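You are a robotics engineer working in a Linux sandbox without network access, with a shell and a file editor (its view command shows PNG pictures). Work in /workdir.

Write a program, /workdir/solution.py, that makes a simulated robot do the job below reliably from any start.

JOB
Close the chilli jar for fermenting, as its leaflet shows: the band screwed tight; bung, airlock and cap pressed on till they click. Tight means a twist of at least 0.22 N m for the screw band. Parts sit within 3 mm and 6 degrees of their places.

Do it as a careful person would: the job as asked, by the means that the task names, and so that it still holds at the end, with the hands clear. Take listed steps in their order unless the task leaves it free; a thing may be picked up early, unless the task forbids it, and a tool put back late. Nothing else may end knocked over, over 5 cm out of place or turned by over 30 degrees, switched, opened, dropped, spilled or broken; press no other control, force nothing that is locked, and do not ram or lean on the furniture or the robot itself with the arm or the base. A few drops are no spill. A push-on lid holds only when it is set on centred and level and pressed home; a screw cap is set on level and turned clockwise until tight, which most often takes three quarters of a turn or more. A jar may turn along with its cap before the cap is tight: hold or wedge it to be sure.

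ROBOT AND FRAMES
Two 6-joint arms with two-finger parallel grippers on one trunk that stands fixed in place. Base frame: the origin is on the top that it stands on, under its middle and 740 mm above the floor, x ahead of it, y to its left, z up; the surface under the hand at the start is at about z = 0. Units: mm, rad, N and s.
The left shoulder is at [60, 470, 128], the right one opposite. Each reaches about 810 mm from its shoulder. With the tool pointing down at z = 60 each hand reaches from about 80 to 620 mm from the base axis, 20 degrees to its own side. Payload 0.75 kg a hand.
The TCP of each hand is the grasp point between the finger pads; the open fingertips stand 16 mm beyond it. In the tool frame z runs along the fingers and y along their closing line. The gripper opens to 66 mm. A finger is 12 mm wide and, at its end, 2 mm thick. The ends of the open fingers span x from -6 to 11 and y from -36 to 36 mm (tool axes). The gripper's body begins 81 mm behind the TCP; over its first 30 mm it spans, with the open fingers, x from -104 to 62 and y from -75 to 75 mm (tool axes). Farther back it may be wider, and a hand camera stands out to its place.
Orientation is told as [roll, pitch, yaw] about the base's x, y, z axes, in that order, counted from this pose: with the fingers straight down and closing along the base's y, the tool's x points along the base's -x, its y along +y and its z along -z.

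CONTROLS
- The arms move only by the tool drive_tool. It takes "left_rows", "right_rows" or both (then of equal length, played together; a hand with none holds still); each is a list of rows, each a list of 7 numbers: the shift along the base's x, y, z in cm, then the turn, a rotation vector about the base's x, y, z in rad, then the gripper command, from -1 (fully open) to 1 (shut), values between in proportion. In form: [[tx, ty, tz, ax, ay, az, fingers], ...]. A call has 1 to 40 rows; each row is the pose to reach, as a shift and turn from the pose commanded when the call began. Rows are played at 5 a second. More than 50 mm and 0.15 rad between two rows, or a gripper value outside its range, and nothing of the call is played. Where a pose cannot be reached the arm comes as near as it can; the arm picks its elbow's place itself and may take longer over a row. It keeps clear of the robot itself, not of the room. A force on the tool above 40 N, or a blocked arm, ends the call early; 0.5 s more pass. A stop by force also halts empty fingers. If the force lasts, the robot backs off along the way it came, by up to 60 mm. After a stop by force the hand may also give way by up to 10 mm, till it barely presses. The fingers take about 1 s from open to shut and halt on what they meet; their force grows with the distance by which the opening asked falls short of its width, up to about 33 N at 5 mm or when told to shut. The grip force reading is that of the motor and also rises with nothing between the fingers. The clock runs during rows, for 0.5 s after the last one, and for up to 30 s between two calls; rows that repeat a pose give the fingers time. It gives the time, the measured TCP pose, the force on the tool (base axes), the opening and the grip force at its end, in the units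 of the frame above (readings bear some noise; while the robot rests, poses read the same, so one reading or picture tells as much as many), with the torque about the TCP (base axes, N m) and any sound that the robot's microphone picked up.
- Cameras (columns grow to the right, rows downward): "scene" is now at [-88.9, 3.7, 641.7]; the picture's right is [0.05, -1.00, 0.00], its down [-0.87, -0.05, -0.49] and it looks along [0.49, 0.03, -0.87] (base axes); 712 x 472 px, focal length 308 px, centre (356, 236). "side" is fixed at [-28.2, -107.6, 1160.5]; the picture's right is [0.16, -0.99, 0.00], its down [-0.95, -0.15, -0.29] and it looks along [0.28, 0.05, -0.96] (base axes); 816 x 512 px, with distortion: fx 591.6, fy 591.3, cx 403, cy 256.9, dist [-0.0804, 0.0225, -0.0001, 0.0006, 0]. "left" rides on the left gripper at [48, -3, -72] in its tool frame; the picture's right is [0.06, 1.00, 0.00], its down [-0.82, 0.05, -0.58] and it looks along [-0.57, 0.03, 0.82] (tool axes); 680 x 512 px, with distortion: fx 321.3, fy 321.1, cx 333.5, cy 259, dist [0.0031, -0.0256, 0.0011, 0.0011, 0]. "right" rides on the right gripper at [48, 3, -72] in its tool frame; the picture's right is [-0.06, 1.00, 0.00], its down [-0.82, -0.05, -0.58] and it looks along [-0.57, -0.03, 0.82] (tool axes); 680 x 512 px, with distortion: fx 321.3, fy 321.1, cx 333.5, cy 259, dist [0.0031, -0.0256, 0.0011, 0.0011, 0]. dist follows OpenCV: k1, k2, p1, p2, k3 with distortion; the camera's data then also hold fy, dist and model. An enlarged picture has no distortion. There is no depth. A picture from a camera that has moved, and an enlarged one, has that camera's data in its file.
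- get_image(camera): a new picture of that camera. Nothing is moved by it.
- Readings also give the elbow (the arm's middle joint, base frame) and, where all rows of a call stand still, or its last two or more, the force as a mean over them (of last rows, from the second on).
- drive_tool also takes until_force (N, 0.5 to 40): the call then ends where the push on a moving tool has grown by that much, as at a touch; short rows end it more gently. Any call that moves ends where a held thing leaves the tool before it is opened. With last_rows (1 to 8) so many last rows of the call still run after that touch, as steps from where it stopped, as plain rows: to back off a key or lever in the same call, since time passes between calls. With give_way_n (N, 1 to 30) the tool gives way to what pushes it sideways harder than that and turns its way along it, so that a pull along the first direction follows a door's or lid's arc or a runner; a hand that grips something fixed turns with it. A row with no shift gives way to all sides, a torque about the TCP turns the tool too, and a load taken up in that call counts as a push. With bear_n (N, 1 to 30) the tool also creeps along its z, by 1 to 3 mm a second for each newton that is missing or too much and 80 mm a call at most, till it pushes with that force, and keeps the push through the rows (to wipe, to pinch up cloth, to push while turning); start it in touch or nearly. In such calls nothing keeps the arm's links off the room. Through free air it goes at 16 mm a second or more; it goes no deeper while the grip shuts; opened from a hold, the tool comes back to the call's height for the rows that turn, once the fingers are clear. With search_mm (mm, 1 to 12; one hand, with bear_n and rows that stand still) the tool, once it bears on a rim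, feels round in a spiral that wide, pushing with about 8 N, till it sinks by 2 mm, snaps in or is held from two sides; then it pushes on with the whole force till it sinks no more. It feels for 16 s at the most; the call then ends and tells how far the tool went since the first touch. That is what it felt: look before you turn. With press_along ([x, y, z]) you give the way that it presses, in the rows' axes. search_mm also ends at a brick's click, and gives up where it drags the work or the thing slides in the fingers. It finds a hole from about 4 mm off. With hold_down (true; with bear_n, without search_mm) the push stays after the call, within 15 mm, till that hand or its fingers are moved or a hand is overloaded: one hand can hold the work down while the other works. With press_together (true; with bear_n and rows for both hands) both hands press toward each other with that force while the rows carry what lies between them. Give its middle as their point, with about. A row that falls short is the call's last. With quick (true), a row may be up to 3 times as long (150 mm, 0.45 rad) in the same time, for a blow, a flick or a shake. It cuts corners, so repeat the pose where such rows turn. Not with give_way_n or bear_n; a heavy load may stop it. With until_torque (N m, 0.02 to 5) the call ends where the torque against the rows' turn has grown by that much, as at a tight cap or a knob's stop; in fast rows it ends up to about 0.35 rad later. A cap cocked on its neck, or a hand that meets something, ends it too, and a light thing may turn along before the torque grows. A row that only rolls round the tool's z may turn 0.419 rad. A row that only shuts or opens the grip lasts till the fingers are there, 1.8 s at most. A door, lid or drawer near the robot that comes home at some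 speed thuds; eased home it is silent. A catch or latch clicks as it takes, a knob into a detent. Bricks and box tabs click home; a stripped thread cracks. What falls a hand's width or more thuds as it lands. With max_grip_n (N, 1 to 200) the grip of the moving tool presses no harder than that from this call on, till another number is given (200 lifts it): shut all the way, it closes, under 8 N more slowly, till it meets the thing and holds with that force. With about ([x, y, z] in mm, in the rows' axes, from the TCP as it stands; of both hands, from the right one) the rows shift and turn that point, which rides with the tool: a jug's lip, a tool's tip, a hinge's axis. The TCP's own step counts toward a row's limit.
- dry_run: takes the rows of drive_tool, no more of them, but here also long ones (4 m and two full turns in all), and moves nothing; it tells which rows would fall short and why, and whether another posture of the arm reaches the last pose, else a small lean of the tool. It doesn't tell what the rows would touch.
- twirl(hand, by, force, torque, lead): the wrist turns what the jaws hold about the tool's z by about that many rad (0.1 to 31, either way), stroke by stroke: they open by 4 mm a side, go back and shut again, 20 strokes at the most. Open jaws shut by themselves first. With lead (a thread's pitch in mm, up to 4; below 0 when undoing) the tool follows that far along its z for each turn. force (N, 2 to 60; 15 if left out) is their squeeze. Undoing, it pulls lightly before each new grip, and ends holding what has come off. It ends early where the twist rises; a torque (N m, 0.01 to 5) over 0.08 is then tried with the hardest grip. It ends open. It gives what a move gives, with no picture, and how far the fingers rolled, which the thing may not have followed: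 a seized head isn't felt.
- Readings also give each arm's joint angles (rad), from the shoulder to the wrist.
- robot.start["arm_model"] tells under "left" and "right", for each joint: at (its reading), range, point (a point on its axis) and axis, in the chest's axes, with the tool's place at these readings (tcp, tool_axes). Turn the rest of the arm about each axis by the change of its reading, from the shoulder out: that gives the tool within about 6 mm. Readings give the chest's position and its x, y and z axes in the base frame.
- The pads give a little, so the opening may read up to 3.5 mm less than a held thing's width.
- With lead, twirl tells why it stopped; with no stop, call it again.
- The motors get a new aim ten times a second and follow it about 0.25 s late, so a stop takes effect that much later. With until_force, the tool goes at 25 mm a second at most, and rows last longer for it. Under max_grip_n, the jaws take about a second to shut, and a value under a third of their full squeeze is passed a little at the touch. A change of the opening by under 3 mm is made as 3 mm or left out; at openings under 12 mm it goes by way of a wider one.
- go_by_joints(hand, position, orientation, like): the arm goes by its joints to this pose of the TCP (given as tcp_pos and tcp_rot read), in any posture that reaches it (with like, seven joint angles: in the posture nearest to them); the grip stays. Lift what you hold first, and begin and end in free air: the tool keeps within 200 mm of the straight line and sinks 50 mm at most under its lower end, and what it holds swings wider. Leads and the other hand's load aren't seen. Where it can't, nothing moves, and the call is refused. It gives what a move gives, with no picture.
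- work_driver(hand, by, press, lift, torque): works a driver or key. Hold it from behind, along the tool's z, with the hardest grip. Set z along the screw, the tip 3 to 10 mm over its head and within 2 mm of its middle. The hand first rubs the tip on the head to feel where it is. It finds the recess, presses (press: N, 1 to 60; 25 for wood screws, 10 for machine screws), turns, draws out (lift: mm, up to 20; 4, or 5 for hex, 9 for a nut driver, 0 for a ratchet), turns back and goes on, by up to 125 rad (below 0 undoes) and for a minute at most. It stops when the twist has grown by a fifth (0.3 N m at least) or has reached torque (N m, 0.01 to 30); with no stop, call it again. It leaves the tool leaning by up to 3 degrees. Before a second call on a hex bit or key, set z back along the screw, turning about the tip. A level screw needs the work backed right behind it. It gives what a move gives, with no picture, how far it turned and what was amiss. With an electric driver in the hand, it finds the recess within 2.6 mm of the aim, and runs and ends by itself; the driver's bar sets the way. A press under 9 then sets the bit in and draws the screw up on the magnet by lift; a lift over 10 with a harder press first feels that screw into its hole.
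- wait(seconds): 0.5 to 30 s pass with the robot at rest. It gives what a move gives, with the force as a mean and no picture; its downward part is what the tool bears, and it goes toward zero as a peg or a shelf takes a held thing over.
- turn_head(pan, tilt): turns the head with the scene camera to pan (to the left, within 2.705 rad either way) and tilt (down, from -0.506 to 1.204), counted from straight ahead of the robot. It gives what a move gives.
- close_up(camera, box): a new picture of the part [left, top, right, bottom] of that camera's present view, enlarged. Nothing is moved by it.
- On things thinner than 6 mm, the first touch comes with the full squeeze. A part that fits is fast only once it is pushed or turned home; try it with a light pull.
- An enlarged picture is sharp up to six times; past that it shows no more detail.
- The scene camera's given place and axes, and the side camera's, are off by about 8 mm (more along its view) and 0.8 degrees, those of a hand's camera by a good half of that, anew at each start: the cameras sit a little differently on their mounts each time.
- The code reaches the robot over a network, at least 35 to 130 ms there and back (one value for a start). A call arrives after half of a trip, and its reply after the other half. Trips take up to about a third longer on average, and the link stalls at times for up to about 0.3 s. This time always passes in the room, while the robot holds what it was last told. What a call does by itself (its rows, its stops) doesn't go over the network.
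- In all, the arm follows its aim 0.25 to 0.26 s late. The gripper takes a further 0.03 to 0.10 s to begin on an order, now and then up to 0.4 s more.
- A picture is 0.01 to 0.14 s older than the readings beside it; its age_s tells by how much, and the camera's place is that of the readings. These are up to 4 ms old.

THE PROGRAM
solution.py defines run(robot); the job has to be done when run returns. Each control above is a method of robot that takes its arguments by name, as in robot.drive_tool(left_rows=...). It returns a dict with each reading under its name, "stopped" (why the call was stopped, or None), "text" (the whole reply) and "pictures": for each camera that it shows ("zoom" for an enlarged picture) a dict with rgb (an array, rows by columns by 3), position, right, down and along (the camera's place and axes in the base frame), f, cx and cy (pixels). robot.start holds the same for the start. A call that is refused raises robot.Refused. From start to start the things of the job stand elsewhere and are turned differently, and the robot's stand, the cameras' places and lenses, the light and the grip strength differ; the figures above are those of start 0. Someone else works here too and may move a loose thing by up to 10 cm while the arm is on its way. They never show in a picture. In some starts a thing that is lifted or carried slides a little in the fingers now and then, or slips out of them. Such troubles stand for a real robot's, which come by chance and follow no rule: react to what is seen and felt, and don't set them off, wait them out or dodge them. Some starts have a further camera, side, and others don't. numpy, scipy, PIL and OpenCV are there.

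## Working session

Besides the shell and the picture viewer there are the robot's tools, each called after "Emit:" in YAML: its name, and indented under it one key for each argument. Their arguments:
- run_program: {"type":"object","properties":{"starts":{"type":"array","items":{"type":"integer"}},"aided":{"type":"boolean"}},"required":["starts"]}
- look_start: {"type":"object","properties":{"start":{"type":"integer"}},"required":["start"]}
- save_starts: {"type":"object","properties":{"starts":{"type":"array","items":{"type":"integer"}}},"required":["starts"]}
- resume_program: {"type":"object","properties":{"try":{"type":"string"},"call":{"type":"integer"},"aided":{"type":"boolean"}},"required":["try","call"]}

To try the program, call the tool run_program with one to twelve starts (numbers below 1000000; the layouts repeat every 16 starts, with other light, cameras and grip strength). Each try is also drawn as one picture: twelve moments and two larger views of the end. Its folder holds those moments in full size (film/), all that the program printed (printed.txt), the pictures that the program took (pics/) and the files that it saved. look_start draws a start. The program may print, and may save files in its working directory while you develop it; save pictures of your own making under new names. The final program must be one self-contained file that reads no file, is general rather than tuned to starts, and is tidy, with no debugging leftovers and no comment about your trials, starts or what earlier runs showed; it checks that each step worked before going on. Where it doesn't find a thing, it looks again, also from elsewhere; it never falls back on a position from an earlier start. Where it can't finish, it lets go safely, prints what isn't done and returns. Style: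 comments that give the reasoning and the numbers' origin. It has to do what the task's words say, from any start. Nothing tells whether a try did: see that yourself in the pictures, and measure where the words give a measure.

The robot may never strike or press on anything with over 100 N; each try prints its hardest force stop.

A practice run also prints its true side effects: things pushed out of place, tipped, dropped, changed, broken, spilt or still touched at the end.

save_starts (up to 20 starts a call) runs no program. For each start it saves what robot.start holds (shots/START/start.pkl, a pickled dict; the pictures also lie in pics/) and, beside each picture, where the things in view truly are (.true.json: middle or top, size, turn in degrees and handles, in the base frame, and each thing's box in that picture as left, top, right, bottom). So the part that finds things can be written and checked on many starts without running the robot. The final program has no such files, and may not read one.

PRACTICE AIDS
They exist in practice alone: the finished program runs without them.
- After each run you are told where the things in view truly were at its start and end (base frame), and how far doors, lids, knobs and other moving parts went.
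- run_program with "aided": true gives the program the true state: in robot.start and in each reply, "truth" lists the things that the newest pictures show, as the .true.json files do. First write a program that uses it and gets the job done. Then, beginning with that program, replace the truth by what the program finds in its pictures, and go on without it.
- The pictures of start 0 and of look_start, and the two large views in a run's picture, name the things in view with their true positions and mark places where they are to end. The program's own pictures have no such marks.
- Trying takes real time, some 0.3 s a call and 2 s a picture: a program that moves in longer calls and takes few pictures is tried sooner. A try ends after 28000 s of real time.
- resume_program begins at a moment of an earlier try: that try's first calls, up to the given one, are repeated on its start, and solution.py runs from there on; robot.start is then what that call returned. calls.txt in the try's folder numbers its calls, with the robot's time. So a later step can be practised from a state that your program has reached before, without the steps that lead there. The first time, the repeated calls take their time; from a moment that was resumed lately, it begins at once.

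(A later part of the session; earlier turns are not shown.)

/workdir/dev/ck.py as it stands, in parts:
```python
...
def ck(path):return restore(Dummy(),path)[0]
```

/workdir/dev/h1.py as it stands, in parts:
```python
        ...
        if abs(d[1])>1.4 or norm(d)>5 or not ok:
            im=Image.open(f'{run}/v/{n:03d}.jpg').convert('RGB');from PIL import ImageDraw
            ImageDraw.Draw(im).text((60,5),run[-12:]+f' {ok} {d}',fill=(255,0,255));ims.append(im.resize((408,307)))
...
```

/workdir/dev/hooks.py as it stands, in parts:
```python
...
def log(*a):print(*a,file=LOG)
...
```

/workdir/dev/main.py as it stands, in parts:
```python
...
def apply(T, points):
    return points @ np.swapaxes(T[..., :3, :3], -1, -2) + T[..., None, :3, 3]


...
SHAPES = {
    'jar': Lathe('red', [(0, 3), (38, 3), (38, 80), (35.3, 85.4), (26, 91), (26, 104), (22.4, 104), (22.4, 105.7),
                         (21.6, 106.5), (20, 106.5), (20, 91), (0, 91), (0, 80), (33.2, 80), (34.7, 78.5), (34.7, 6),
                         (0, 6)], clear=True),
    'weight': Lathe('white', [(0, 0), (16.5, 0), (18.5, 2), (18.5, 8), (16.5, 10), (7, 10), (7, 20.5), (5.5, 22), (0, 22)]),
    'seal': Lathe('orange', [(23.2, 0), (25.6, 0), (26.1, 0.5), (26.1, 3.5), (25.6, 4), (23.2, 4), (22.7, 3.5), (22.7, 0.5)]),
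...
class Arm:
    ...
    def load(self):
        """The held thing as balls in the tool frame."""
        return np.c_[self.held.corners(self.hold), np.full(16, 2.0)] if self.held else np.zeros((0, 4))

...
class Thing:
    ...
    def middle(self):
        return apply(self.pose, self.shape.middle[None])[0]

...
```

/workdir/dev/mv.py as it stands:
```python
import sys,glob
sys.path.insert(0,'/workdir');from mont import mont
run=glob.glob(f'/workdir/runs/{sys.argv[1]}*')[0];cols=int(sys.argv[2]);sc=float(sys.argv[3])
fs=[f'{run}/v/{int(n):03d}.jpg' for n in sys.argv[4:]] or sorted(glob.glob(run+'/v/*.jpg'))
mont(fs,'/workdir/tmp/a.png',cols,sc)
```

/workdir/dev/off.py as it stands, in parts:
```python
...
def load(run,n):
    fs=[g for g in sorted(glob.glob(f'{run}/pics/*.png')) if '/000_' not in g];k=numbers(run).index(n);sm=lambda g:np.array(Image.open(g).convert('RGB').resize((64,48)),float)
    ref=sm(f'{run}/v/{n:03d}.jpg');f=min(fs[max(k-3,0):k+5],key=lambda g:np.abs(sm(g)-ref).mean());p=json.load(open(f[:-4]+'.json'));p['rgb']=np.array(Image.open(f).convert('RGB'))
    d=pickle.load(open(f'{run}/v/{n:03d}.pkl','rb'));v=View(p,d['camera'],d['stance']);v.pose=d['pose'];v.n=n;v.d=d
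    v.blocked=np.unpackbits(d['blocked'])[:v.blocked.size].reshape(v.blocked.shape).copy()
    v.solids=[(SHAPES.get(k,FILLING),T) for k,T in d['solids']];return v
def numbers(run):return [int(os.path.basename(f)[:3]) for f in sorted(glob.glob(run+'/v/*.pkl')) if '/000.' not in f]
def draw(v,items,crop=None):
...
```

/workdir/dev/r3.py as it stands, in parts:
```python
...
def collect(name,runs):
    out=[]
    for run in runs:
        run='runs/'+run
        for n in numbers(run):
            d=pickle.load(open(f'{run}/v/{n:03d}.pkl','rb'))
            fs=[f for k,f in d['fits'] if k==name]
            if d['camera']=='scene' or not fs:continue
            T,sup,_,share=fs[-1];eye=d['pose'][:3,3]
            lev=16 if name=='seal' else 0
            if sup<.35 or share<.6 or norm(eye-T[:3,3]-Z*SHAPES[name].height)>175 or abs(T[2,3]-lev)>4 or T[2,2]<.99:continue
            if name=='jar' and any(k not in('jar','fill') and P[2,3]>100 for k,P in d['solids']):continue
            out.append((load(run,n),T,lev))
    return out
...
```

```bash
cd /workdir; cat src/b_shapes.py; python3 dev/mv.py 050_start110 3 0.7 $(ls runs/050_start110/v | grep jpg | sed 's/.jpg//' | awk '$1>100' | head -12 | sed 's/^0*//' | tr '\n' ' '); grep -a "FIND\|FOUND\|PICK" runs/050_start110/log.txt | grep seal | cut -c1-150 | head -12
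```

```text
# ---------------------------------------------------------------- the shapes

class Lathe:
    """A solid of revolution about its z, from its section: (radius, height) corners, outer wall rising."""

    def __init__(self, colour, section, clear=False):
        self.colour, self.section, self.clear, self.members = colour, np.array(section, float), clear, [self]
        self.radius, self.height = self.section.max(0)
        self.middle = Z * self.height / 2
        self.span = np.hypot(2 * self.radius, self.height)
        # The section at 0.1 mm a cell, pared by one cell so that an edge does not hide itself.
        solid = np.zeros((int(self.height * 10) + 22, int(self.radius * 10) + 12), np.uint8)
        cv2.fillPoly(solid, [np.round((self.section + [0, 1]) * 10).astype(np.int32)], 1)
        self.solid = cv2.erode(solid, np.ones((3, 3), np.uint8))
        self.gap = self.span / 45
        rings = [(r, z, a) for r, z in self.section if r > 0
                 for a in np.linspace(0, 2 * np.pi, max(8, int(2 * np.pi * r / self.gap)), endpoint=False)]
        r, z, a = np.array(rings).T
        self.rings = np.stack([r * np.cos(a), r * np.sin(a), z], 1), np.stack([-np.sin(a), np.cos(a), 0 * a], 1)
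        # Points spread through the solid: from any side they show in the part's own colour.
        z, r = np.nonzero(cv2.erode(solid, np.ones((19, 19), np.uint8), borderValue=1))
        rng = np.random.default_rng(0)
        some, a = rng.choice(len(r), 150, p=(r + 1) / (r + 1).sum()), rng.uniform(0, 2 * np.pi, 150)
        self.inside = np.stack([r[some] * np.cos(a), r[some] * np.sin(a), z[some] - 10], 1) / 10

    def depth(self, slope):
        """How far the solid reaches below its origin while its axis is this far from upright."""
        return max(0, *self.section @ [np.sin(slope), -np.cos(slope)])

    def resting(self, axis, spot):
        """The pose with this axis in which it touches the spot's level, with its middle above the spot."""
        origin = (spot - axis * self.height / 2) * [1, 1, 0] + Z * (spot[2] + self.depth(angle(axis, Z)))
        return laid(axis, origin)

    def hides(self, points, eye):
        """Which of these points lie behind the solid, as seen from the eye (all in its own frame)."""
        hidden = np.zeros(len(points), bool)
        if self.clear:
            return hidden
        way = unit(eye - points)
        nearest = ((self.middle - points) * way).sum(1)
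        near = norm(points + np.maximum(nearest, 0)[:, None] * way - self.middle, axis=1) < self.span / 2
        steps = np.r_[np.arange(0.3, 3, 0.3), np.arange(3, self.span, 0.8)]
        steps = np.maximum(nearest[near] - self.span / 2, 0)[:, None] + steps
        path = points[near, None] + steps[..., None] * way[near, None]
        r = np.clip(np.hypot(path[..., 0], path[..., 1]) * 10 + 0.5, 0, self.solid.shape[1] - 1).astype(int)
        z = np.clip(path[..., 2] * 10 + 10.5, 0, self.solid.shape[0] - 1).astype(int)
        hidden[near] = self.solid[z, r].any(1)
        return hidden

    def patches(self, eye):
        """Colours by which it is known, each with points that show in that colour."""
        return [(self.colour, self.inside)]

    def edges(self, eye):
        """Points and tangents on the rings at the section's corners and on the walls' silhouettes."""
        points, tangents = [self.rings[0]], [self.rings[1]]
        for (r, z), (dr, dz) in zip(self.section, np.roll(self.section, -1, 0) - self.section):
            if r > 0 and (abs(dz) if self.clear else dz) > 1.5:
                grazing = (r + dr * (eye[2] - z) / dz) / (np.hypot(eye[0], eye[1]) + 1e-9)
                for side in (-1, 1) if abs(grazing) < 1 else ():
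                    a = np.arctan2(eye[1], eye[0]) + side * np.arccos(grazing)
                    out = np.array([np.cos(a), np.sin(a), 0])
                    n = max(1, int(np.hypot(dr, dz) / self.gap))
                    points.append(r * out + z * Z + np.outer((np.arange(n) + 0.5) / n, dr * out + dz * Z))
                    tangents.append(np.tile(unit(dr * out + dz * Z), (n, 1)))
        points, tangents = np.vstack(points), np.vstack(tangents)
        seen = ~self.hides(points, eye)
        return points[seen], tangents[seen]


TIP = np.array([2.6, 0, 16])  # the middle between the fingertips, in the tool frame


def finger_section(width, back):
    """Corners of the +y finger, back mm behind its tip: inner -x, inner +x, outer +x, outer -x.

    The fingers are wedges; their slopes are measured in the hand cameras' pictures.
    """
    flare = min(back, 66)
    inner, outer = width / 2 - 0.1 + 0.098 * flare, width / 2 + 0.5 + 0.31 * flare
    return np.array([[-2.6 - 0.36 * flare, inner, 16 - back], [7.8 + 0.31 * flare, inner, 16 - back],
                     [7.8 + 0.24 * flare, outer, 16 - back], [-2.6 - 0.3 * flare, outer, 16 - back]])


class Fingers:
    """The edges of both fingers that the hand's own camera sees, in the tool frame."""

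    middle, members = TIP, []

    def __init__(self, width):
        self.width = width

    def edges(self, eye):
        tip, root = finger_section(self.width, 0), finger_section(self.width, 36)
        points, tangents = [], []
        for a, b, n in ((tip[0], root[0], 60), (tip[1], root[1], 40), (tip[2], root[2], 50), (tip[0], tip[1], 24)):
            for mirror in ([1, 1, 1], [1, -1, 1]):
                points.append((a + np.outer((np.arange(n) + 0.5) / n, b - a)) * mirror)
                tangents.append(np.tile(unit(b - a) * mirror, (n, 1)))
        return np.vstack(points), np.vstack(tangents)

    def cover(self, view, tool):
        """Mark the fingers, and 1 mm around them, as blocked in the view."""
        rim = [[-1, -0.5, 1], [1, -0.5, 1], [1, 1.5, 1], [-1, 1.5, 1]]
        corners = np.vstack([finger_section(self.width, back) + rim for back in (0, 66)])
        for mirror in ([1, 1, 1], [1, -1, 1]):
            pixels = np.clip(view.project(apply(tool, corners * mirror)), -2e4, 2e4)
            cv2.fillConvexPoly(view.blocked, cv2.convexHull(pixels.astype(np.int32)), 1)


# The parts' sections, measured in enlarged pictures from several sides. Each stands as it is fitted.
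SHAPES = {
    'jar': Lathe('red', [(0, 3), (38, 3), (38, 80), (35.3, 85.4), (26, 91), (26, 104), (22.4, 104), (22.4, 105.7),
                         (21.6, 106.5), (20, 106.5), (20, 91), (0, 91), (0, 80), (33.2, 80), (34.7, 78.5), (34.7, 6),
                         (0, 6)], clear=True),
    'weight': Lathe('white', [(0, 0), (16.5, 0), (18.5, 2), (18.5, 8), (16.5, 10), (7, 10), (7, 20.5), (5.5, 22), (0, 22)]),
    'seal': Lathe('orange', [(23.2, 0), (25.6, 0), (26.1, 0.5), (26.1, 3.5), (25.6, 4), (23.2, 4), (22.7, 3.5), (22.7, 0.5)]),
    'insert': Lathe('white', [(8, 0), (18.5, 0), (19.5, 1), (19.5, 5), (26, 5), (26, 8), (13, 8), (13, 16.2), (12.2, 17),
                              (8.8, 17), (8, 16.2)]),
    'band': Lathe('yellow', [(27.6, 0), (29.7, 0), (29.7, 18.7), (28.5, 20), (19.85, 20), (19.85, 17), (27.6, 17)]),
    'bung': Lathe('black', [(4.8, 0), (6.7, 0), (7.7, 1), (7.7, 8), (11.5, 8), (11.5, 17), (10.5, 18), (6, 18), (4.8, 16.8)]),
    'airlock': Lathe('white', [(0, 0), (3, 0), (4.5, 1.5), (4.5, 16), (15, 16), (16, 17), (16, 65.6), (15.6, 66), (13, 66),
                               (13, 20), (0, 20)]),
    'float': Lathe('blue', [(8, 0), (10, 0), (10, 35), (9, 36), (0, 36), (0, 33), (8, 33)]),
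    'cap': Lathe('red', [(16.3, 0), (19.5, 0), (19.5, 11.8), (18.3, 13), (0, 13), (0, 10), (16.3, 10)]),
}
FILLING = Lathe('red', [(0, 6), (34, 6), (34, 78), (0, 78)])  # the part of the jar that cannot be seen through


class Stack(Lathe):
    """The jar with the parts that are on it, as (shape, height) layers. They hide it, so all are fitted as one."""

    def __init__(self, layers):
        super().__init__(FILLING.colour, SHAPES['jar'].section, clear=True)
        self.layers = [(SHAPES['jar'], 0), *layers]
        self.members = [FILLING, *(shape for shape, _ in self.layers)]
        self.top = max(height + shape.height for shape, height in self.layers)

    def uncovered(self, points, eye, owner):
        """Which of these points of one layer no other layer hides."""
        return ~np.any([shape.hides(points - Z * height, eye - Z * height)
                        for shape, height in [(FILLING, 0), *self.layers] if shape is not owner], 0)

    def patches(self, eye):
        """From the side the filling shows; from above the band hides it."""
        layers = [(FILLING, 0), *(layer for layer in self.layers if layer[0] is SHAPES['band'])]
        return [(shape.colour, (shape.inside + Z * height)[self.uncovered(shape.inside + Z * height, eye, shape)])
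                for shape, height in layers]

    def edges(self, eye):
        seen = []
        for shape, height in self.layers:
            points, tangents = shape.edges(eye - Z * height)
            shown = self.uncovered(points + Z * height, eye, shape)
            seen.append((points[shown] + Z * height, tangents[shown]))
        return tuple(map(np.vstack, zip(*seen)))


PICK seal left cost 6.0 lean 0 at [340. 398.  16.] [0. 0. 1.] q [ 0.2   0.03  2.25 -0.07  0.88 -0.1 ]
FIND seal [252.34 147.53   0.  ]
FOUND seal [353. 239.   0.] [0. 0. 1.] 0.0
PICK seal left cost 3.3 lean 0 at [353. 239.   0.] [0. 0. 1.] q [ 0.7   0.22  2.05 -0.07  0.89  1.71]
FIND seal [352.71 238.71   0.  ]
FOUND seal [352. 234.   0.] [0. 0. 1.] 0.0
PICK seal left cost 3.4 lean 0 at [352. 234.   0.] [0. 0. 1.] q [ 0.74  0.23  2.02 -0.07  0.9   2.28]
FIND seal [352.54 234.27   0.  ]
FOUND seal [352. 235.   0.] [0. 0. 1.] 0.0
PICK seal left cost 4.1 lean 0 at [352. 235.   0.] [0. 0. 1.] q [ 0.76  0.26  1.99 -0.07  0.91  2.83]
FIND seal [352.57 234.72   0.  ]
FOUND seal [353. 235.   0.] [0. 0. 1.] 0.0
```

View /workdir/tmp/a.png

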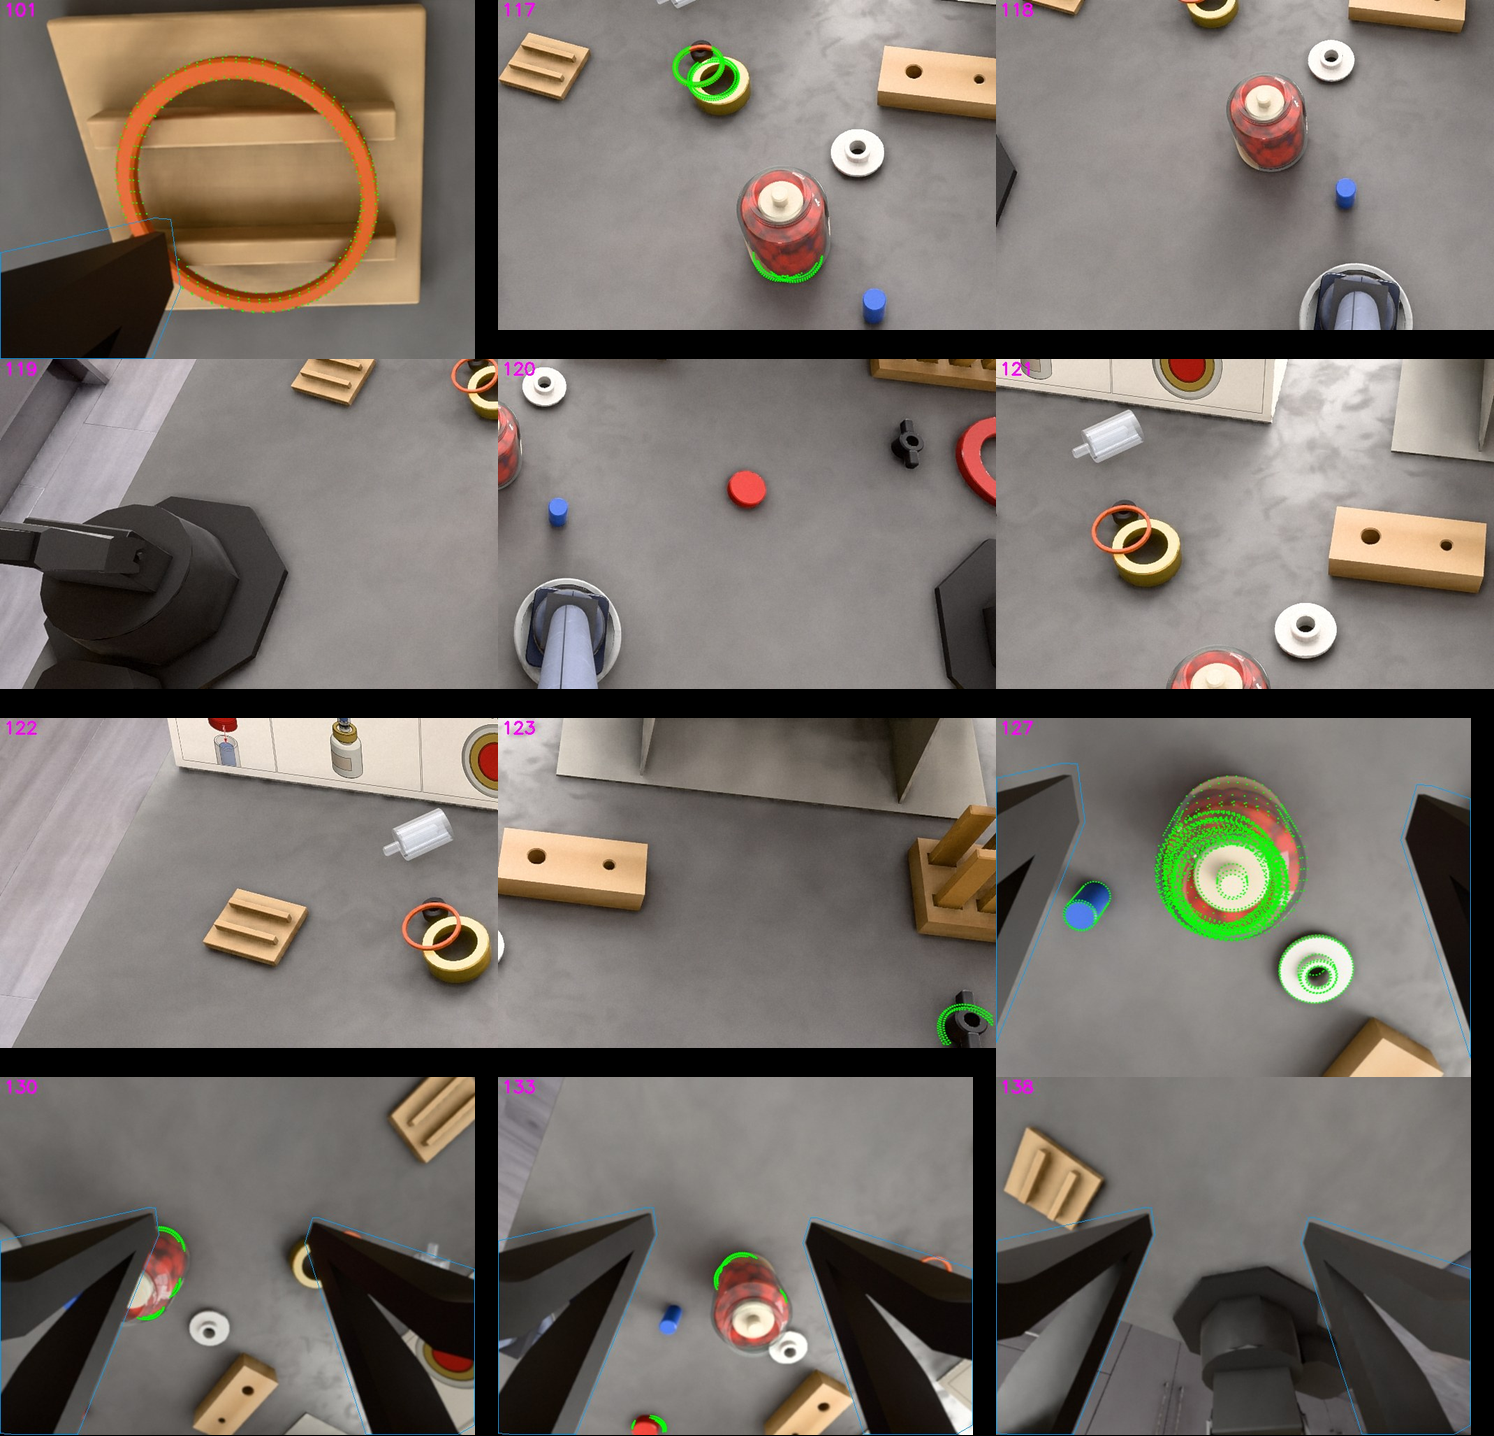

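```bash
cd /workdir; sed -n 800,811p runs/050_start110/log.txt | cut -c1-120; sed -n 931,1066p runs/050_start110/log.txt | grep -a -v "^  #" | awk '!/seal (sup|like)/ || /like 0\.[3-9]/ || /sup 0\.[4-9]/' | cut -c1-130 | tail -50
```

```text
  v52 airlock like 0.51
    jar (array([180.2, 109.3,   0.1]), array([0., 0., 1.])) 0.0 True None False
    weight (array([251.8, 227. ,   0. ]), array([0., 0., 1.])) 0.0 True None False
    seal (array([339.5, 397.8,  15.9]), array([0., 0., 1.])) 16.0 True None False
    insert (array([283.3,  61.4,  -0.1]), array([0., 0., 1.])) 0.0 True None False
    band (array([562.5, 199. ,  29.7]), array([-0.88,  0.48,  0.  ])) 0.0 True None False
    bung (array([375.7, 240.3,   0. ]), array([0., 0., 1.])) 0.0 True None False
    airlock (array([432.6, 303.3,  16. ]), array([ 0.66, -0.75,  0.  ])) 0.0 True None False
    float (array([126.5,  23.2,   0.1]), array([0., 0., 1.])) 0.0 True None False
    cap (array([ 187.7, -178.1,   -0.1]), array([0., 0., 1.])) 0.0 True None False
CHECKPOINT 052 call 52
STEP weight t 97.9 cpu 25
  v117 seal sup 0.47 sh 0.32 at [167.6 114.7   1.8] ax [-0.  -0.1 57.3] d [-0.3  0.4  0.6]
  v117 seal sup 0.66 sh 0.83 at [360.  240.2   7. ] ax [ 0.3  1.3 57.3] d [-5.7 -2.4  6.7]
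  v117 seal like 0.84
  v117 seal sup 0.47 sh 0.34 at [169.7 104.1  -2.6] ax [ 0.   0.1 57.3] d [0.6 3.8 0.7]
  v118 seal sup 0.45 sh 0.32 at [167.3 110.3   1. ] ax [-0.  -0.  57.3] d [-3.5 -1.  -1.4]
  v118 seal sup 0.50 sh 0.33 at [169.6 104.3  -2.3] ax [ 0.   0.1 57.3] d [0.1 4.2 0.8]
  v118 seal sup 0.42 sh 0.37 at [167.9 120.    0.6] ax [-0.  -0.1 57.3] d [ 3.9 -4.3  0.8]
  v118 seal sup 0.44 sh 0.25 at [206.3 138.7   5.6] ax [-0.   0.  57.3] d [-2.2 -0.2 -0.6]
  v119 seal sup 0.67 sh 0.62 at [362.  241.5   4.2] ax [ 0.4  1.  57.3] d [ 0.4  0.5 -0.9]
  v119 seal like 0.84
  v120 seal sup 0.50 sh 0.13 at [175.5 102.    0.4] ax [-0.1 -0.  57.3] d [-2.1  0.6 -0.7]
  v120 seal sup 0.47 sh 0.24 at [170.1  99.2   6.8] ax [ 0.   0.  57.3] d [1.9 7.  1.2]
  v121 seal sup 0.67 sh 0.83 at [358.7 239.6   8.7] ax [ 0.4  1.5 57.3] d [-5.9 -3.3  9. ]
  v121 seal like 0.87
  v121 seal sup 0.61 sh 0.82 at [374.2 249.1 -14.9] ax [ 0.3 -0.4 57.3] d [-3.2  1.  -6.4]
  v121 seal like 0.79
  v121 seal nofit
  v122 seal sup 0.66 sh 0.83 at [359.2 239.9   8.1] ax [ 0.3  1.6 57.3] d [-5.1 -3.   8.4]
  v122 seal like 0.87
  v122 seal sup 0.48 sh 0.28 at [572.  218.7   6.8] ax [-0.1 -0.1 57.3] d [-0.3 -0.6 -0.9]
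  v122 seal sup 0.61 sh 0.82 at [373.6 248.8 -14.1] ax [ 0.4 -0.4 57.3] d [-4.1  0.6 -5.8]
  v122 seal like 0.80
  v127 jar sup 0.39 sh 1.00 at [179.3 110.1   0.5] ax [ 0.4  0.5 57.3] d [-0.5 -0.5  0.8]
  v127 insert sup 0.50 sh 1.00 at [282.6  62.3  -0.2] ax [ 0.1 -0.  57.3] d [-0.4  0.1  0. ]
  v127 float sup 0.61 sh 1.00 at [126.   23.5   0.5] ax [ 0.1  0.6 57.3] d [-0.   0.1  0.4]
  v127 jar like 0.59
  v130 seal sup 0.61 sh 0.14 at [194.2  85.3   1.4] ax [ 0.   0.  57.3] d [-0.9  4.2 -1.4]
  v130 seal nofit
  v133 seal sup 0.47 sh 0.30 at [169.6 116.8   1.3] ax [-0.   0.  57.3] d [0.3 0.8 0.5]
  v133 seal sup 0.67 sh 0.07 at [216.9 100.3   6.4] ax [-0.   0.  57.3] d [ 0.5 -0.7  0.6]
  v133 seal sup 0.46 sh 0.23 at [169.7 102.7  -4. ] ax [-0.  -0.  57.3] d [-0.6  0.7 -0. ]
  v133 seal nofit
  v144 seal sup 0.40 sh 0.67 at [ 194.5 -174.9  -30.2] ax [ 0.   0.1 57.3] d [  8.2   2.  -30.1]
  v150 seal sup 0.64 sh 1.00 at [351.2 235.6  18.7] ax [ 0.1 -0.1 57.3] d [-0.9 -1.4 16.4]
  v150 seal like 0.90
  v150 seal nofit
  v150 seal sup 0.45 sh 1.00 at [339.  213.8 -22.8] ax [-0.  -0.  57.3] d [ -4.   -4.  -21.6]
  v150 seal nofit
FOUND seal [353. 239.   0.] [0. 0. 1.] 0.0
PICK seal left cost 3.3 lean 0 at [353. 239.   0.] [0. 0. 1.] q [ 0.7   0.22  2.05 -0.07  0.89  1.71]
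  v154 jar sup 0.49 sh 1.00 at [179.8 110.1   0.8] ax [ 0.1  0.3 57.3] d [-0.7 -0.5  0.5]
  v154 insert sup 0.59 sh 1.00 at [283.   61.5  -0.1] ax [-0.4 -0.3 57.3] d [0.4 0.4 0.3]
  v154 seal sup 0.68 sh 0.83 at [359.3 239.7   8.1] ax [-0.   2.3 57.3] d [-0.6 -0.7  4.3]
  v154 float sup 0.58 sh 1.00 at [126.5  23.8  -1.6] ax [ 0.7 -0.4 57.3] d [ 0.2  0.1 -1.7]
  v154 bung sup 0.40 sh 1.00 at [371.2 238.5  -1.7] ax [ 0.3  0.7 57.3] d [ 0.3 -0.   0.6]
  v154 jar like 0.64
  v156 bung sup 0.21 sh 1.00 at [369.2 240.2  -2.4] ax [ 1.2 -0.4 57.3] d [-0.9  0.7 -0.2]
  v156 bung like 0.36
  v158 bung sup 0.41 sh 0.61 at [375.2 241.5  -0.1] ax [-0.9 -0.  57.3] d [ 0.7  0.1 -0.5]
TROUBLE the seal is not where it was
```

```bash
cd /workdir; grep -a -A1 " band sup" runs/050_start110/log.txt | grep -a -v "^--" | head -60 | grep -a "band" | cut -c1-120 | awk '/sup/{l=$0} /like/{print l, $NF}' | head -30; wc -l dev/r[1-4].py dev/fake.py; cat dev/r4.py; cat dev/fake.py | head -40
```

```text
  v5 band sup 0.29 sh 0.55 at [303.5 199.2   8.5] ax [-0.1 -0.2 57.3] d [ 1.3 -0.6 -1. ] 0.50
  v5 band sup 0.27 sh 0.64 at [296.6 198.6   9.8] ax [ 0.2  0.1 57.3] d [1.3 1.2 0.1] 0.36
  v5 band sup 0.24 sh 0.52 at [307.8 208.7   3.8] ax [ 0.  -0.1 57.3] d [-3.1 -5.2 -2.2] 0.37
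  v6 band sup 0.67 sh 0.50 at [318.  206.    2.1] ax [ 0.2  0.  57.3] d [ 0.1  0.2 -0.7] 0.14
  v6 band sup 0.67 sh 0.51 at [323.1 208.8  -5.6] ax [ 0.1 -0.1 57.3] d [ 0.4 -3.5  0.5] 0.15
  v6 band sup 0.66 sh 0.51 at [327.5 211.2 -12.2] ax [-0.  -0.2 57.3] d [-8.1 -1.7 -2.3] 0.16
  v6 band sup 0.29 sh 0.46 at [304.9 198.    9.6] ax [-0.2  0.2 57.3] d [ 1.  -2.3 -0.1] 0.51
  v8 band sup 0.64 sh 1.00 at [318.7 206.5   0.8] ax [ 0.3  0.3 57.3] d [ 1.7  0.8 -2.7] 0.48
  v8 band sup 0.36 sh 0.70 at [535.4 210.1  -2.5] ax [-0.3 -0.1 57.3] d [ 1.2 -0.7 -1.3] 0.28
  v8 band sup 0.63 sh 1.00 at [321.4 207.7  -3.1] ax [ 0.   0.  57.3] d [-5.5 -2.2  6.6] 0.49
  v8 band sup 0.24 sh 1.00 at [301.7 197.1  13.3] ax [-0.6  0.1 57.3] d [ 2.1 -1.3  3.7] 0.51
  v8 band sup 0.21 sh 1.00 at [324.6 218.6  -4.7] ax [ 0.   0.1 57.3] d [ 3.5 -0.9 -1.8] 0.17
  v9 band sup 0.63 sh 1.00 at [318.7 206.5   0.8] ax [ 0.3  0.3 57.3] d [ 1.6  0.7 -2.8] 0.47
  v9 band sup 0.62 sh 1.00 at [322.2 208.1  -4.3] ax [-0.1 -0.  57.3] d [-12.1  -5.8   4.5] 0.47
  v9 band sup 0.46 sh 0.45 at [547.1 215.1   4.7] ax [-0.4 -0.  57.3] d [ 2.4 -1.2  2.7] 0.54
  v9 band sup 0.21 sh 1.00 at [325.9 216.5  -0.8] ax [-0.1 -0.1 57.3] d [ 0.8 -0.6  2. ] 0.08
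  v9 band sup 0.23 sh 1.00 at [298.2 198.9   8.3] ax [ 0.3  0.4 57.3] d [ 2.8  1.3 -1.4] 0.29
  v10 band sup 0.16 sh 1.00 at [ 495.3 -364.2   -2.8] ax [-0.2 -0.2 57.3] d [ 4.7 -2.4  2.6] 0.02
  v48 band sup 0.07 sh 1.00 at [562.9 217.9  -8.9] ax [ 0.9 -0.2 57.3] d [-0.8  0.7 -0.3] -0.01
  v48 band sup 0.19 sh 1.00 at [560.3 190.1   9. ] ax [-0.3  0.2 57.3] d [-1.7  1.9  1. ] 0.15
  v48 band sup 0.15 sh 1.00 at [555.4 203.    9.4] ax [-0.6  0.  57.3] d [ 0.2 -2.5 -0.7] 0.11
  v48 band sup 0.16 sh 1.00 at [542.7 205.9  19.8] ax [-0.2  0.1 57.3] d [-1.6  4.7  3.2] 0.09
  v48 band sup 0.14 sh 1.00 at [534.2 204.3  12.5] ax [-0.1 -0.1 57.3] d [ 4.7 -2.2 -4.3] 0.06
  v48 band sup 0.29 sh 1.00 at [568.1 194.7  25.4] ax [-49.4  29.   -0.7] d [ 1.4 -1.8  0.1] 0.49
  v48 band sup 0.27 sh 1.00 at [568.3 191.6  22.5] ax [-41.3  39.8  -0.3] d [ 2.8 -2.2 -3.6] 0.48
  v48 band sup 0.27 sh 1.00 at [568.5 196.7  24.3] ax [-53.5  20.5  -0.8] d [ 1.1 -1.7 -1. ] 0.46
  v48 band sup 0.26 sh 1.00 at [547.3 206.3  27.4] ax [ 50.7 -26.7  -0.3] d [-2.3 -0.   1.8] 0.44
  v48 band sup 0.25 sh 1.00 at [565.6 198.2  24.7] ax [-54.   19.1  -0.2] d [ 6.5 -7.3 -7. ] 0.42
  20 dev/r1.py
  39 dev/r2.py
  39 dev/r3.py
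  27 dev/r4.py
  13 dev/fake.py
 138 total
import sys;sys.path.insert(0,'/workdir/dev')
from off import *
class Cull(Lathe):
    def __init__(s,*a,**k):
        super().__init__(*a,**k)
        S=s.section;d=np.roll(S,-1,0)-S;n=d[:,::-1]*[1,-1]
        P=s.rings[0];r=np.hypot(P[:,0],P[:,1]);k=norm(np.c_[r,P[:,2]][:,None]-S,axis=-1).argmin(1);out=unit(P*[1,1,0])
        s.normals=np.stack([out*n[j,:1]+Z*n[j,1:] for j in (k,k-1)])
    def edges(s,eye):
        full=s.rings;keep=((s.normals*(eye-full[0])).sum(-1)>0).any(0)
        s.rings=(full[0][keep],full[1][keep]);r=super().edges(eye);s.rings=full;return r
sec=[(0,0),(3,0),(4.5,1.5),(4.5,16),(15,16),(16,17),(16,65.6),(15.6,66),(13,66),(13,19),(5,19),(5,54.5),(3.5,56),(0,56)]
M={'old':SHAPES['airlock'],'cull':Cull('white',sec,clear=True)}
G={'48':[363,365],'49':[617,619,629,632],'50':[570,572,591,593,613,616],'51':[362,364,378,381,395,398],'50b':[514,521,528],'50c':[465,471]}
rng=np.random.default_rng(1)
for g,ns in G.items():
    vs=[load('runs/030_start'+g[:2],n) for n in ns]
    ref=inv(vs[0].pose)@[f for k,f in vs[0].d['fits'] if k=='airlock'][0][0] if g!='50' else inv(vs[2].pose)@[f for k,f in vs[2].d['fits'] if k=='airlock'][0][0]
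    for name,A in M.items():
      for sig in ([2,2,2,.08,.08],[1.5,.7,2,.015,.05]):
        res=[];sup=[]
        for v in vs:
            v.solids=[]
            for k in range(3):
                T=v.pose@ref@pose(rot([0,rng.normal()*.02,0]),rng.normal(size=3)*[1,.3,1])
                f=fit(v,A,slide(v,A,T,8)[1],sig);res.append((inv(v.pose@ref)@f.pose)[:3,3]);sup.append(f.support)
        print(g,name,sig[1],'mean',np.mean(res,0),'sd',np.std(res,0),'sup %.2f'%min(sup))
# kinematic stand-in for quick offline checks of the planning code
import sys,os,pickle,numpy as np
sys.path.insert(0,'/workdir');os.makedirs('/workdir/tmp/x_start0',exist_ok=True);os.chdir('/workdir/tmp/x_start0')
import solution as S,time
class R:
    start=pickle.load(open('/workdir/shots/0/start.pkl','rb'));Refused=ValueError
S.SPY[0]=r=S.Spy(R());job=S.Job(r);S.seed(job)
for n in S.PARTS:
    th=job.things[n];t=time.time()
    if n in('bung','airlock','float','cap'):
        b=job.things[th.part.onto];b.pose=S.shifted(job.jar.pose,S.Z*{'insert':103,'bung':112,'airlock':114}[b.name]);b.fitted=True
    p=job.seat_plan(th);print(n,round(time.time()-t,2),p and (round(p.cost,1),p.arm.side,job.survey.joints(p.arm.side,p.pick),job.survey.joints(p.arm.side,p.place)))
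    if p:t=time.time();print('   ',len(job.room().route(p.arm,job.survey.joints(p.arm.side,p.pick@S.pose(origin=-S.Z*75)))),round(time.time()-t,2))
```

```bash
cd /workdir; cat dev/ck.py; for r in 030 031 033 034 036 041 047 050; do d=$(ls -d runs/${r}_*|head -1); echo $d $(ls $d/v | grep pkl | head -19 | sed 's/.pkl//' | tr '\n' ' ') / $(ls $d | grep ck_ | head -1); done; cat runs/050_start111/calls.txt | head -20 | cut -c1-150; ls runs/050_start111/pics | sed -n 11,40p | tr '\n' ' '
```

```text
# offline access to checkpoints
import sys,os;sys.path.insert(0,'/workdir/dev');sys.path.insert(0,'/workdir')
os.makedirs('/workdir/tmp/w_start0',exist_ok=True);os.chdir('/workdir/tmp/w_start0')
exec(open('/workdir/dev/main.py').read()+open('/workdir/dev/hooks.py').read())
class Dummy:
    start={'time':0};Refused=Exception
def ck(path):return restore(Dummy(),path)[0]
runs/030_start48 007 008 009 010 011 012 016 019 021 024 026 032 035 037 040 042 046 050 057 / ck_050.pkl
runs/031_start50 /
runs/033_start56 007 008 009 010 011 012 017 020 022 025 027 033 036 038 041 043 050 054 057 / ck_057.pkl
runs/034_start52 004 005 006 007 008 009 014 017 019 022 024 030 033 035 038 040 047 050 052 / ck_047.pkl
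runs/036_start60 003 004 005 006 007 008 013 016 018 021 023 029 032 034 037 039 046 050 054 / ck_050.pkl
runs/041_start76 004 005 006 007 008 009 014 017 019 022 024 030 033 035 038 040 047 051 055 / ck_051.pkl
runs/047_start100 004 005 006 007 008 009 014 017 019 022 024 030 033 035 038 040 047 050 052 / ck_047.pkl
runs/050_start100 004 005 006 007 008 009 014 017 019 022 024 030 033 035 038 040 047 050 052 / ck_047.pkl
1 1.2 s turn_head
2 1.3 s get_image
3 3.5 s drive_tool
4 5.2 s drive_tool
5 5.3 s close_up
6 5.3 s close_up
7 5.4 s close_up
8 5.5 s close_up
9 5.5 s close_up
10 5.6 s close_up
11 25.7 s drive_tool
12 30.6 s drive_tool
13 32.4 s drive_tool
14 34.1 s drive_tool
15 34.2 s get_image
16 38.1 s drive_tool
17 39.7 s drive_tool
18 39.7 s get_image
19 42.2 s drive_tool
20 42.2 s get_image
005_zoom.json 005_zoom.png 006_zoom.json 006_zoom.png 007_zoom.json 007_zoom.png 008_zoom.json 008_zoom.png 009_zoom.json 009_zoom.png 010_zoom.json 010_zoom.png 017_left.json 017_left.png 021_left.json 021_left.png 023_left.json 023_left.png 027_left.json 027_left.png 029_zoom.json 029_zoom.png 037_right.json 037_right.png 041_right.json 041_right.png 045_right.json 045_right.png 049_right.json 049_right.png ls: cannot access 'runs/031_start50/v': No such file or directory
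```

```bash
cd /workdir; mkdir -p tmp/cal; cat > dev/c0.py <<'EOF'
# cache of the opening stage of every whole try
from ck import *
import glob
def numbers(run):return [int(os.path.basename(f)[:3]) for f in sorted(glob.glob(run+'/v/*.pkl')) if '/000.' not in f]
def pic(run,n):
    fs=[g for g in sorted(glob.glob(f'{run}/pics/*.png')) if '/000_' not in g];k=numbers(run).index(n);sm=lambda g:np.array(Image.open(g).convert('RGB').resize((64,48)),float)
    ref=sm(f'{run}/v/{n:03d}.jpg');f=min(fs[max(k-3,0):k+5],key=lambda g:np.abs(sm(g)-ref).mean());return f
for run in sorted(glob.glob('/workdir/runs/0*')):
    b=os.path.basename(run)
    if b[:3] not in sys.argv[1:] or not glob.glob(run+'/ck_*'):continue
    cks=sorted(glob.glob(run+'/ck_[0-9]*.pkl'));first=int(cks[0][-7:-4])
    try:j0,j1=[ck(b+'/'+os.path.basename(c)) for c in (cks[0],cks[-1])]
    except Exception as e:print(b,e);continue
    W={};w={'l':66,'r':66}
    for l in open(run+'/log.txt',errors='ignore'):
        m=re.match(r'  #(\d+) t\d+ ([lr]) .* w ([\d.]+) ',l)
        if m:w[m[2]]=float(m[3]);W[int(m[1])]=dict(w)
    V=[]
    for n in numbers(run):
        if n>first:break
        d=pickle.load(open(f'{run}/v/{n:03d}.pkl','rb'));ww=[W[k] for k in W if k<n]
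        V.append(dict(n=n,file=pic(run,n),camera=d['camera'],stance=d['stance'],pose=d['pose'],blocked=d['blocked'],solids=d['solids'],width=ww[-1][d['camera'][0]] if ww and d['camera']!='scene' else 0))
    S=j1.survey
    pickle.dump(dict(views=V,chains={k:vars(c) for k,c in S.chains.items()},mounts=S.mounts,flaws=S.flaws,flaws0=j0.survey.flaws,stances={k:[s[0] for s in S.sightings[k]] for k in S.chains},
        poses={k:t.pose for k,t in j0.bench.things.items()},start=int(b.split('start')[1])),open(f'/workdir/tmp/cal/{b}.pkl','wb'))
    print(b,''.join(v['camera'][0] for v in V),end='; ')
EOF
cd dev; time python3 c0.py 030 033 034 036 041 047 050 2>&1 | tail -5; sed -n 1,134p ../src/a_geom.py | grep -n "class Chain" -A22
```

```text
030_start48 sssssslllllrrrrrrr; 030_start49 sssssslllllrrrrrlsr; 030_start50 sssssslllllrrrrrrl; 030_start51 sssssslllllrrrrrllr; 030_start53 sssssslllllrrrrrrl; 030_start55 sssssslllllrrrrrll; 033_start56 sssssslllllrrrrrlll; 033_start58 sssssslllllrrrrrllll; 033_start61 sssssslllllrrrrrsls; 033_start62 sssssslllllrrrrr; 033_start63 sssssslllllrrrrrrrr; 033_start69 sssssslllllrrrrrlrlsssssssl; 034_start52 sssssslllllrrrrrl; 034_start54 sssssslllllrrrrrlrr; 034_start57 sssssslllllrrrrrlllr; 034_start59 sssssslllllrrrrrrr; 034_start71 sssssslllllrrrrrll; 034_start74 sssssslllllrrrrrlll; 036_start60 sssssslllllrrrrrll; 036_start64 sssssslllllrrrrrrr; 036_start65 sssssslllllrrrrrllr; 036_start66 sssssslllllrrrrrl; 036_start67 sssssslllllrrrrrlllsssssssr; 036_start75 sssssslllllrrrrrrr; 041_start76 sssssslllllrrrrrll; 041_start77 sssssslllllrrrrrll; 041_start78 sssssslllllrrrrrlll; 041_start79 sssssslllllrrrrrlrr; 041_start80 sssssslllllrrrrrrr; 041_start81 sssssslllllrrrrrlr; 041_start83 sssssslllllrrrrrlllr; 041_start85 sssssslllllrrrrrrl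; 041_start87 sssssslllllrrrrrllll; 041_start88 sssssslllllrrrrrrl; 041_start89 sssssslllllrrrrrslrl; 041_start90 sssssslllllrrrrrllll; 047_start100 sssssslllllrrrrrl; 047_start101 sssssslllllrrrrrll; 047_start103 sssssslllllrrrrrll; 047_start104 sssssslllllrrrrrlll; 047_start92 sssssslllllrrrrrlll; 047_start93 sssssslllllrrrrrl; 047_start94 sssssslllllrrrrrlll; 047_start95 sssssslllllrrrrrrlsssssssr; 047_start96 sssssslllllrrrrrrr; 047_start97 sssssslllllrrrrrlr; 047_start98 sssssslllllrrrrrl; 047_start99 sssssslllllrrrrrllr; 050_start100 sssssslllllrrrrrl; 050_start105 sssssslllllrrrrrllrlr; 050_start106 sssssslllllrrrrrlll; 050_start107 sssssslllllrrrrrlrrr; 050_start108 sssssslllllrrrrrll; 050_start109 sssssslllllrrrrrll; 050_start110 sssssslllllrrrrrll; 050_start111 sssssslllllrrrrrrrr; 050_start112 sssssslllllrrrrrlr; 050_start113 sssssslllllrrrrrlr; 050_start114 sssssslllllrrrrrrl; 050_start115 sssssslllllrrrrrllr; 82:class Chain:
83-    """Waist, shoulder, elbow and a three-joint wrist, with the sizes that the robot reports."""
84-
85-    JOINTS = [0, 1, 3, 4, 5, 6]  # the third of the seven reported joints does not move
86-
87-    def __init__(self, model, chest):
88-        points = np.array(model['point']) + chest
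89-        upper, outward = points[3] - points[1], unit((points[5] - points[1]) * [1, 1, 0])
90-        self.shoulder = points[1]
91-        self.lengths = norm([upper, points[5] - points[3], model['tcp'] + chest - points[5]], axis=1)
92-        self.crook = np.arctan2(upper @ outward, upper[2]) - model['at'][1]
93-        self.limits = np.array(model['range'])[self.JOINTS]
94-
95-    def links(self, q, flaws=np.zeros(15)):
96-        """Elbow, wrist and tool pose. flaws: joint zeros (6), sag (4), stand (3), link lengths (2)."""
97-        q = np.asarray(q, float) + flaws[:6]
98-        slope, twist, bend = q[..., 1] + q[..., 2], q[..., 3], q[..., 4]
99-        # A joint sags with its load's lever: the tool's height derived by that joint, in metres.
100-        a, b, c = self.lengths / 1000
101-        forearm = b * np.sin(slope) + c * (np.sin(slope) * np.cos(bend) + np.cos(slope) * np.sin(bend) * np.cos(twist))
102-        q[..., 1:5] += flaws[6:10] * np.stack([
103-            a * np.sin(q[..., 1] + self.crook) + forearm, forearm,
104-            -c * np.sin(slope) * np.sin(bend) * np.sin(twist),
real	1m53.419s
user	1m50.834s
sys	0m1.518s
```

```bash
cd /workdir/dev; sed -i "s/\['middle'\]/['centre']/" cal.py; time timeout 570 python3 c1.py
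```

```text
033_start69 airlock:[-2. 71.]
036_start67 airlock:[ 3. 77.]
047_start95 airlock:[-20.  73.]
real	9m30.011s
user	0m0.284s
sys	0m0.047s
```

```bash
cd /workdir/dev; ls ../tmp/cal/h_* | wc -l; rest=$(for f in ../tmp/cal/0*.pkl; do n=$(basename $f .pkl); [ -f ../tmp/cal/h_$n.pk ] || echo $n; done); echo $rest; time python3 c1.py $rest
cat > c2.py <<'EOF'
from cal import *
# head stage: best true candidate against best false one
for name in names():
    C=pickle.load(open(f'/workdir/tmp/cal/{name}.pkl','rb'));_,cands=pickle.load(open(f'/workdir/tmp/cal/h_{name}.pk','rb'))
    for k in SHAPES:
        t,f=[(0,)*3],[(0,)*3]
        for nm,n,sc,sup,sh,P,(T,level),ag in cands:
            if nm==k and T is not None:
                m=apply(T,SHAPES[k].middle[None])[0];(t if norm(m[:2]-true_xy(C,k))<35 else f).append((round(sc,2),round(sup,2),round(sh,2),round(ag,2),m[:2].round().tolist(),round(T[2,2]),level))
        t,f=max(t),max(f)
        if f[0]>t[0]-.1 and f[0]>.33 or t[0]<.45:print(name,k,'true',*t,'| false',*f)
EOF
python3 c2.py
```

```text
49
050_start105 050_start106 050_start107 050_start108 050_start109 050_start110 050_start111 050_start112 050_start113 050_start114 050_start115
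050_start107 bung:[261. -49.]
050_start110 band:[551. 218.]
050_start112 bung:[103. 312.]
030_start51 airlock true 0.61 0.68 1.0 0.61 [210.0, -57.0] 0 0.0 | false 0.66 0.69 0.56 0.74 [4.0, 74.0] 0 0.0
030_start53 airlock true 0.65 0.67 1.0 0.65 [431.0, 204.0] 0 0.0 | false 0.57 0.43 0.69 0.57 [350.0, 252.0] 0 22.003038039593324
033_start69 airlock true 0.5 0.46 1.0 0.5 [438.0, 210.0] 0 0.0 | false 0.59 0.7 0.59 0.71 [-2.0, 71.0] 0 0.0
034_start57 airlock true 0.53 0.51 1.0 0.53 [301.0, 264.0] 0 0.0 | false 0.46 0.38 0.48 0.46 [199.0, 94.0] 0 22.00252539208974
034_start59 bung true 0.45 0.53 1.0 0.69 [451.0, 30.0] 1 0.0 | false 0.47 0.46 0.79 0.54 [-40.0, -55.0] 0 0.0
034_start59 airlock true 0.55 0.64 1.0 0.55 [188.0, -108.0] 0 0.0 | false 0.46 0.37 0.69 0.46 [390.0, 367.0] 0 22.000327313454502
034_start71 airlock true 0.51 0.45 1.0 0.51 [154.0, 110.0] 0 0.0 | false 0.59 0.4 0.47 0.59 [370.0, 369.0] 0 17.00905014430748
036_start65 band true 0.57 0.27 1.0 0.57 [294.0, 202.0] 1 0.0 | false 0.52 0.4 1.0 0.63 [533.0, 137.0] 1 0.0
036_start67 airlock true 0.55 0.59 0.86 0.55 [206.0, -58.0] 0 0.0 | false 0.61 0.64 0.57 0.71 [3.0, 77.0] 0 0.0
036_start75 bung true 0.4 0.34 1.0 0.51 [448.0, 44.0] -1 0.0 | false 0.44 0.41 0.57 0.53 [-62.0, 31.0] 0 0.0
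041_start79 airlock true 0.49 0.62 1.0 0.49 [457.0, -45.0] 0 0.0 | false 0.45 0.34 0.53 0.45 [223.0, -107.0] 0 22.004487206364498
041_start80 bung true 0.4 0.54 1.0 0.6 [451.0, -48.0] 1 0.0 | false 0.58 0.48 1.0 0.58 [96.0, 293.0] 0 0.0
041_start85 airlock true 0.6 0.6 1.0 0.6 [427.0, 212.0] 0 0.0 | false 0.57 0.66 0.6 0.71 [-16.0, 75.0] 0 0.0
041_start87 bung true 0.57 0.37 1.0 0.59 [264.0, 151.0] -1 0.0 | false 0.49 0.48 0.81 0.61 [-56.0, 25.0] 0 0.0
041_start88 bung true 0.52 0.28 1.0 0.52 [268.0, 31.0] 0 0.0 | false 0.6 0.48 0.89 0.63 [-47.0, 41.0] 0 0.0
047_start95 airlock true 0.51 0.59 1.0 0.58 [449.0, -44.0] 0 0.0 | false 0.55 0.7 0.56 0.75 [-20.0, 73.0] 0 0.0
047_start97 bung true 0.61 0.53 1.0 0.61 [257.0, 285.0] -1 0.0 | false 0.54 0.57 0.52 0.85 [-32.0, 62.0] 0 0.0
050_start107 bung true 0.24 0.3 1.0 0.44 [461.0, 34.0] -1 0.0 | false 0.46 0.44 0.84 0.61 [-51.0, 27.0] 0 0.0
050_start110 band true 0.51 0.29 0.46 0.56 [311.0, 201.0] 1 0.0 | false 0.54 0.46 0.45 0.67 [552.0, 217.0] 1 0.0
050_start112 bung true 0.39 0.48 1.0 0.53 [444.0, -48.0] 1 0.0 | false 0.62 0.55 0.78 0.62 [111.0, 310.0] 0 16.0
050_start114 bung true 0.58 0.36 1.0 0.61 [216.0, -49.0] -1 0.0 | false 0.51 0.53 0.96 0.63 [-45.0, 37.0] 0 0.0
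050_start114 airlock true 0.6 0.64 1.0 0.6 [197.0, 249.0] 0 0.0 | false 0.57 0.48 0.51 0.6 [358.0, 283.0] 0 22.000805000815767
real	2m12.055s
user	4m17.707s
sys	0m0.741s
```

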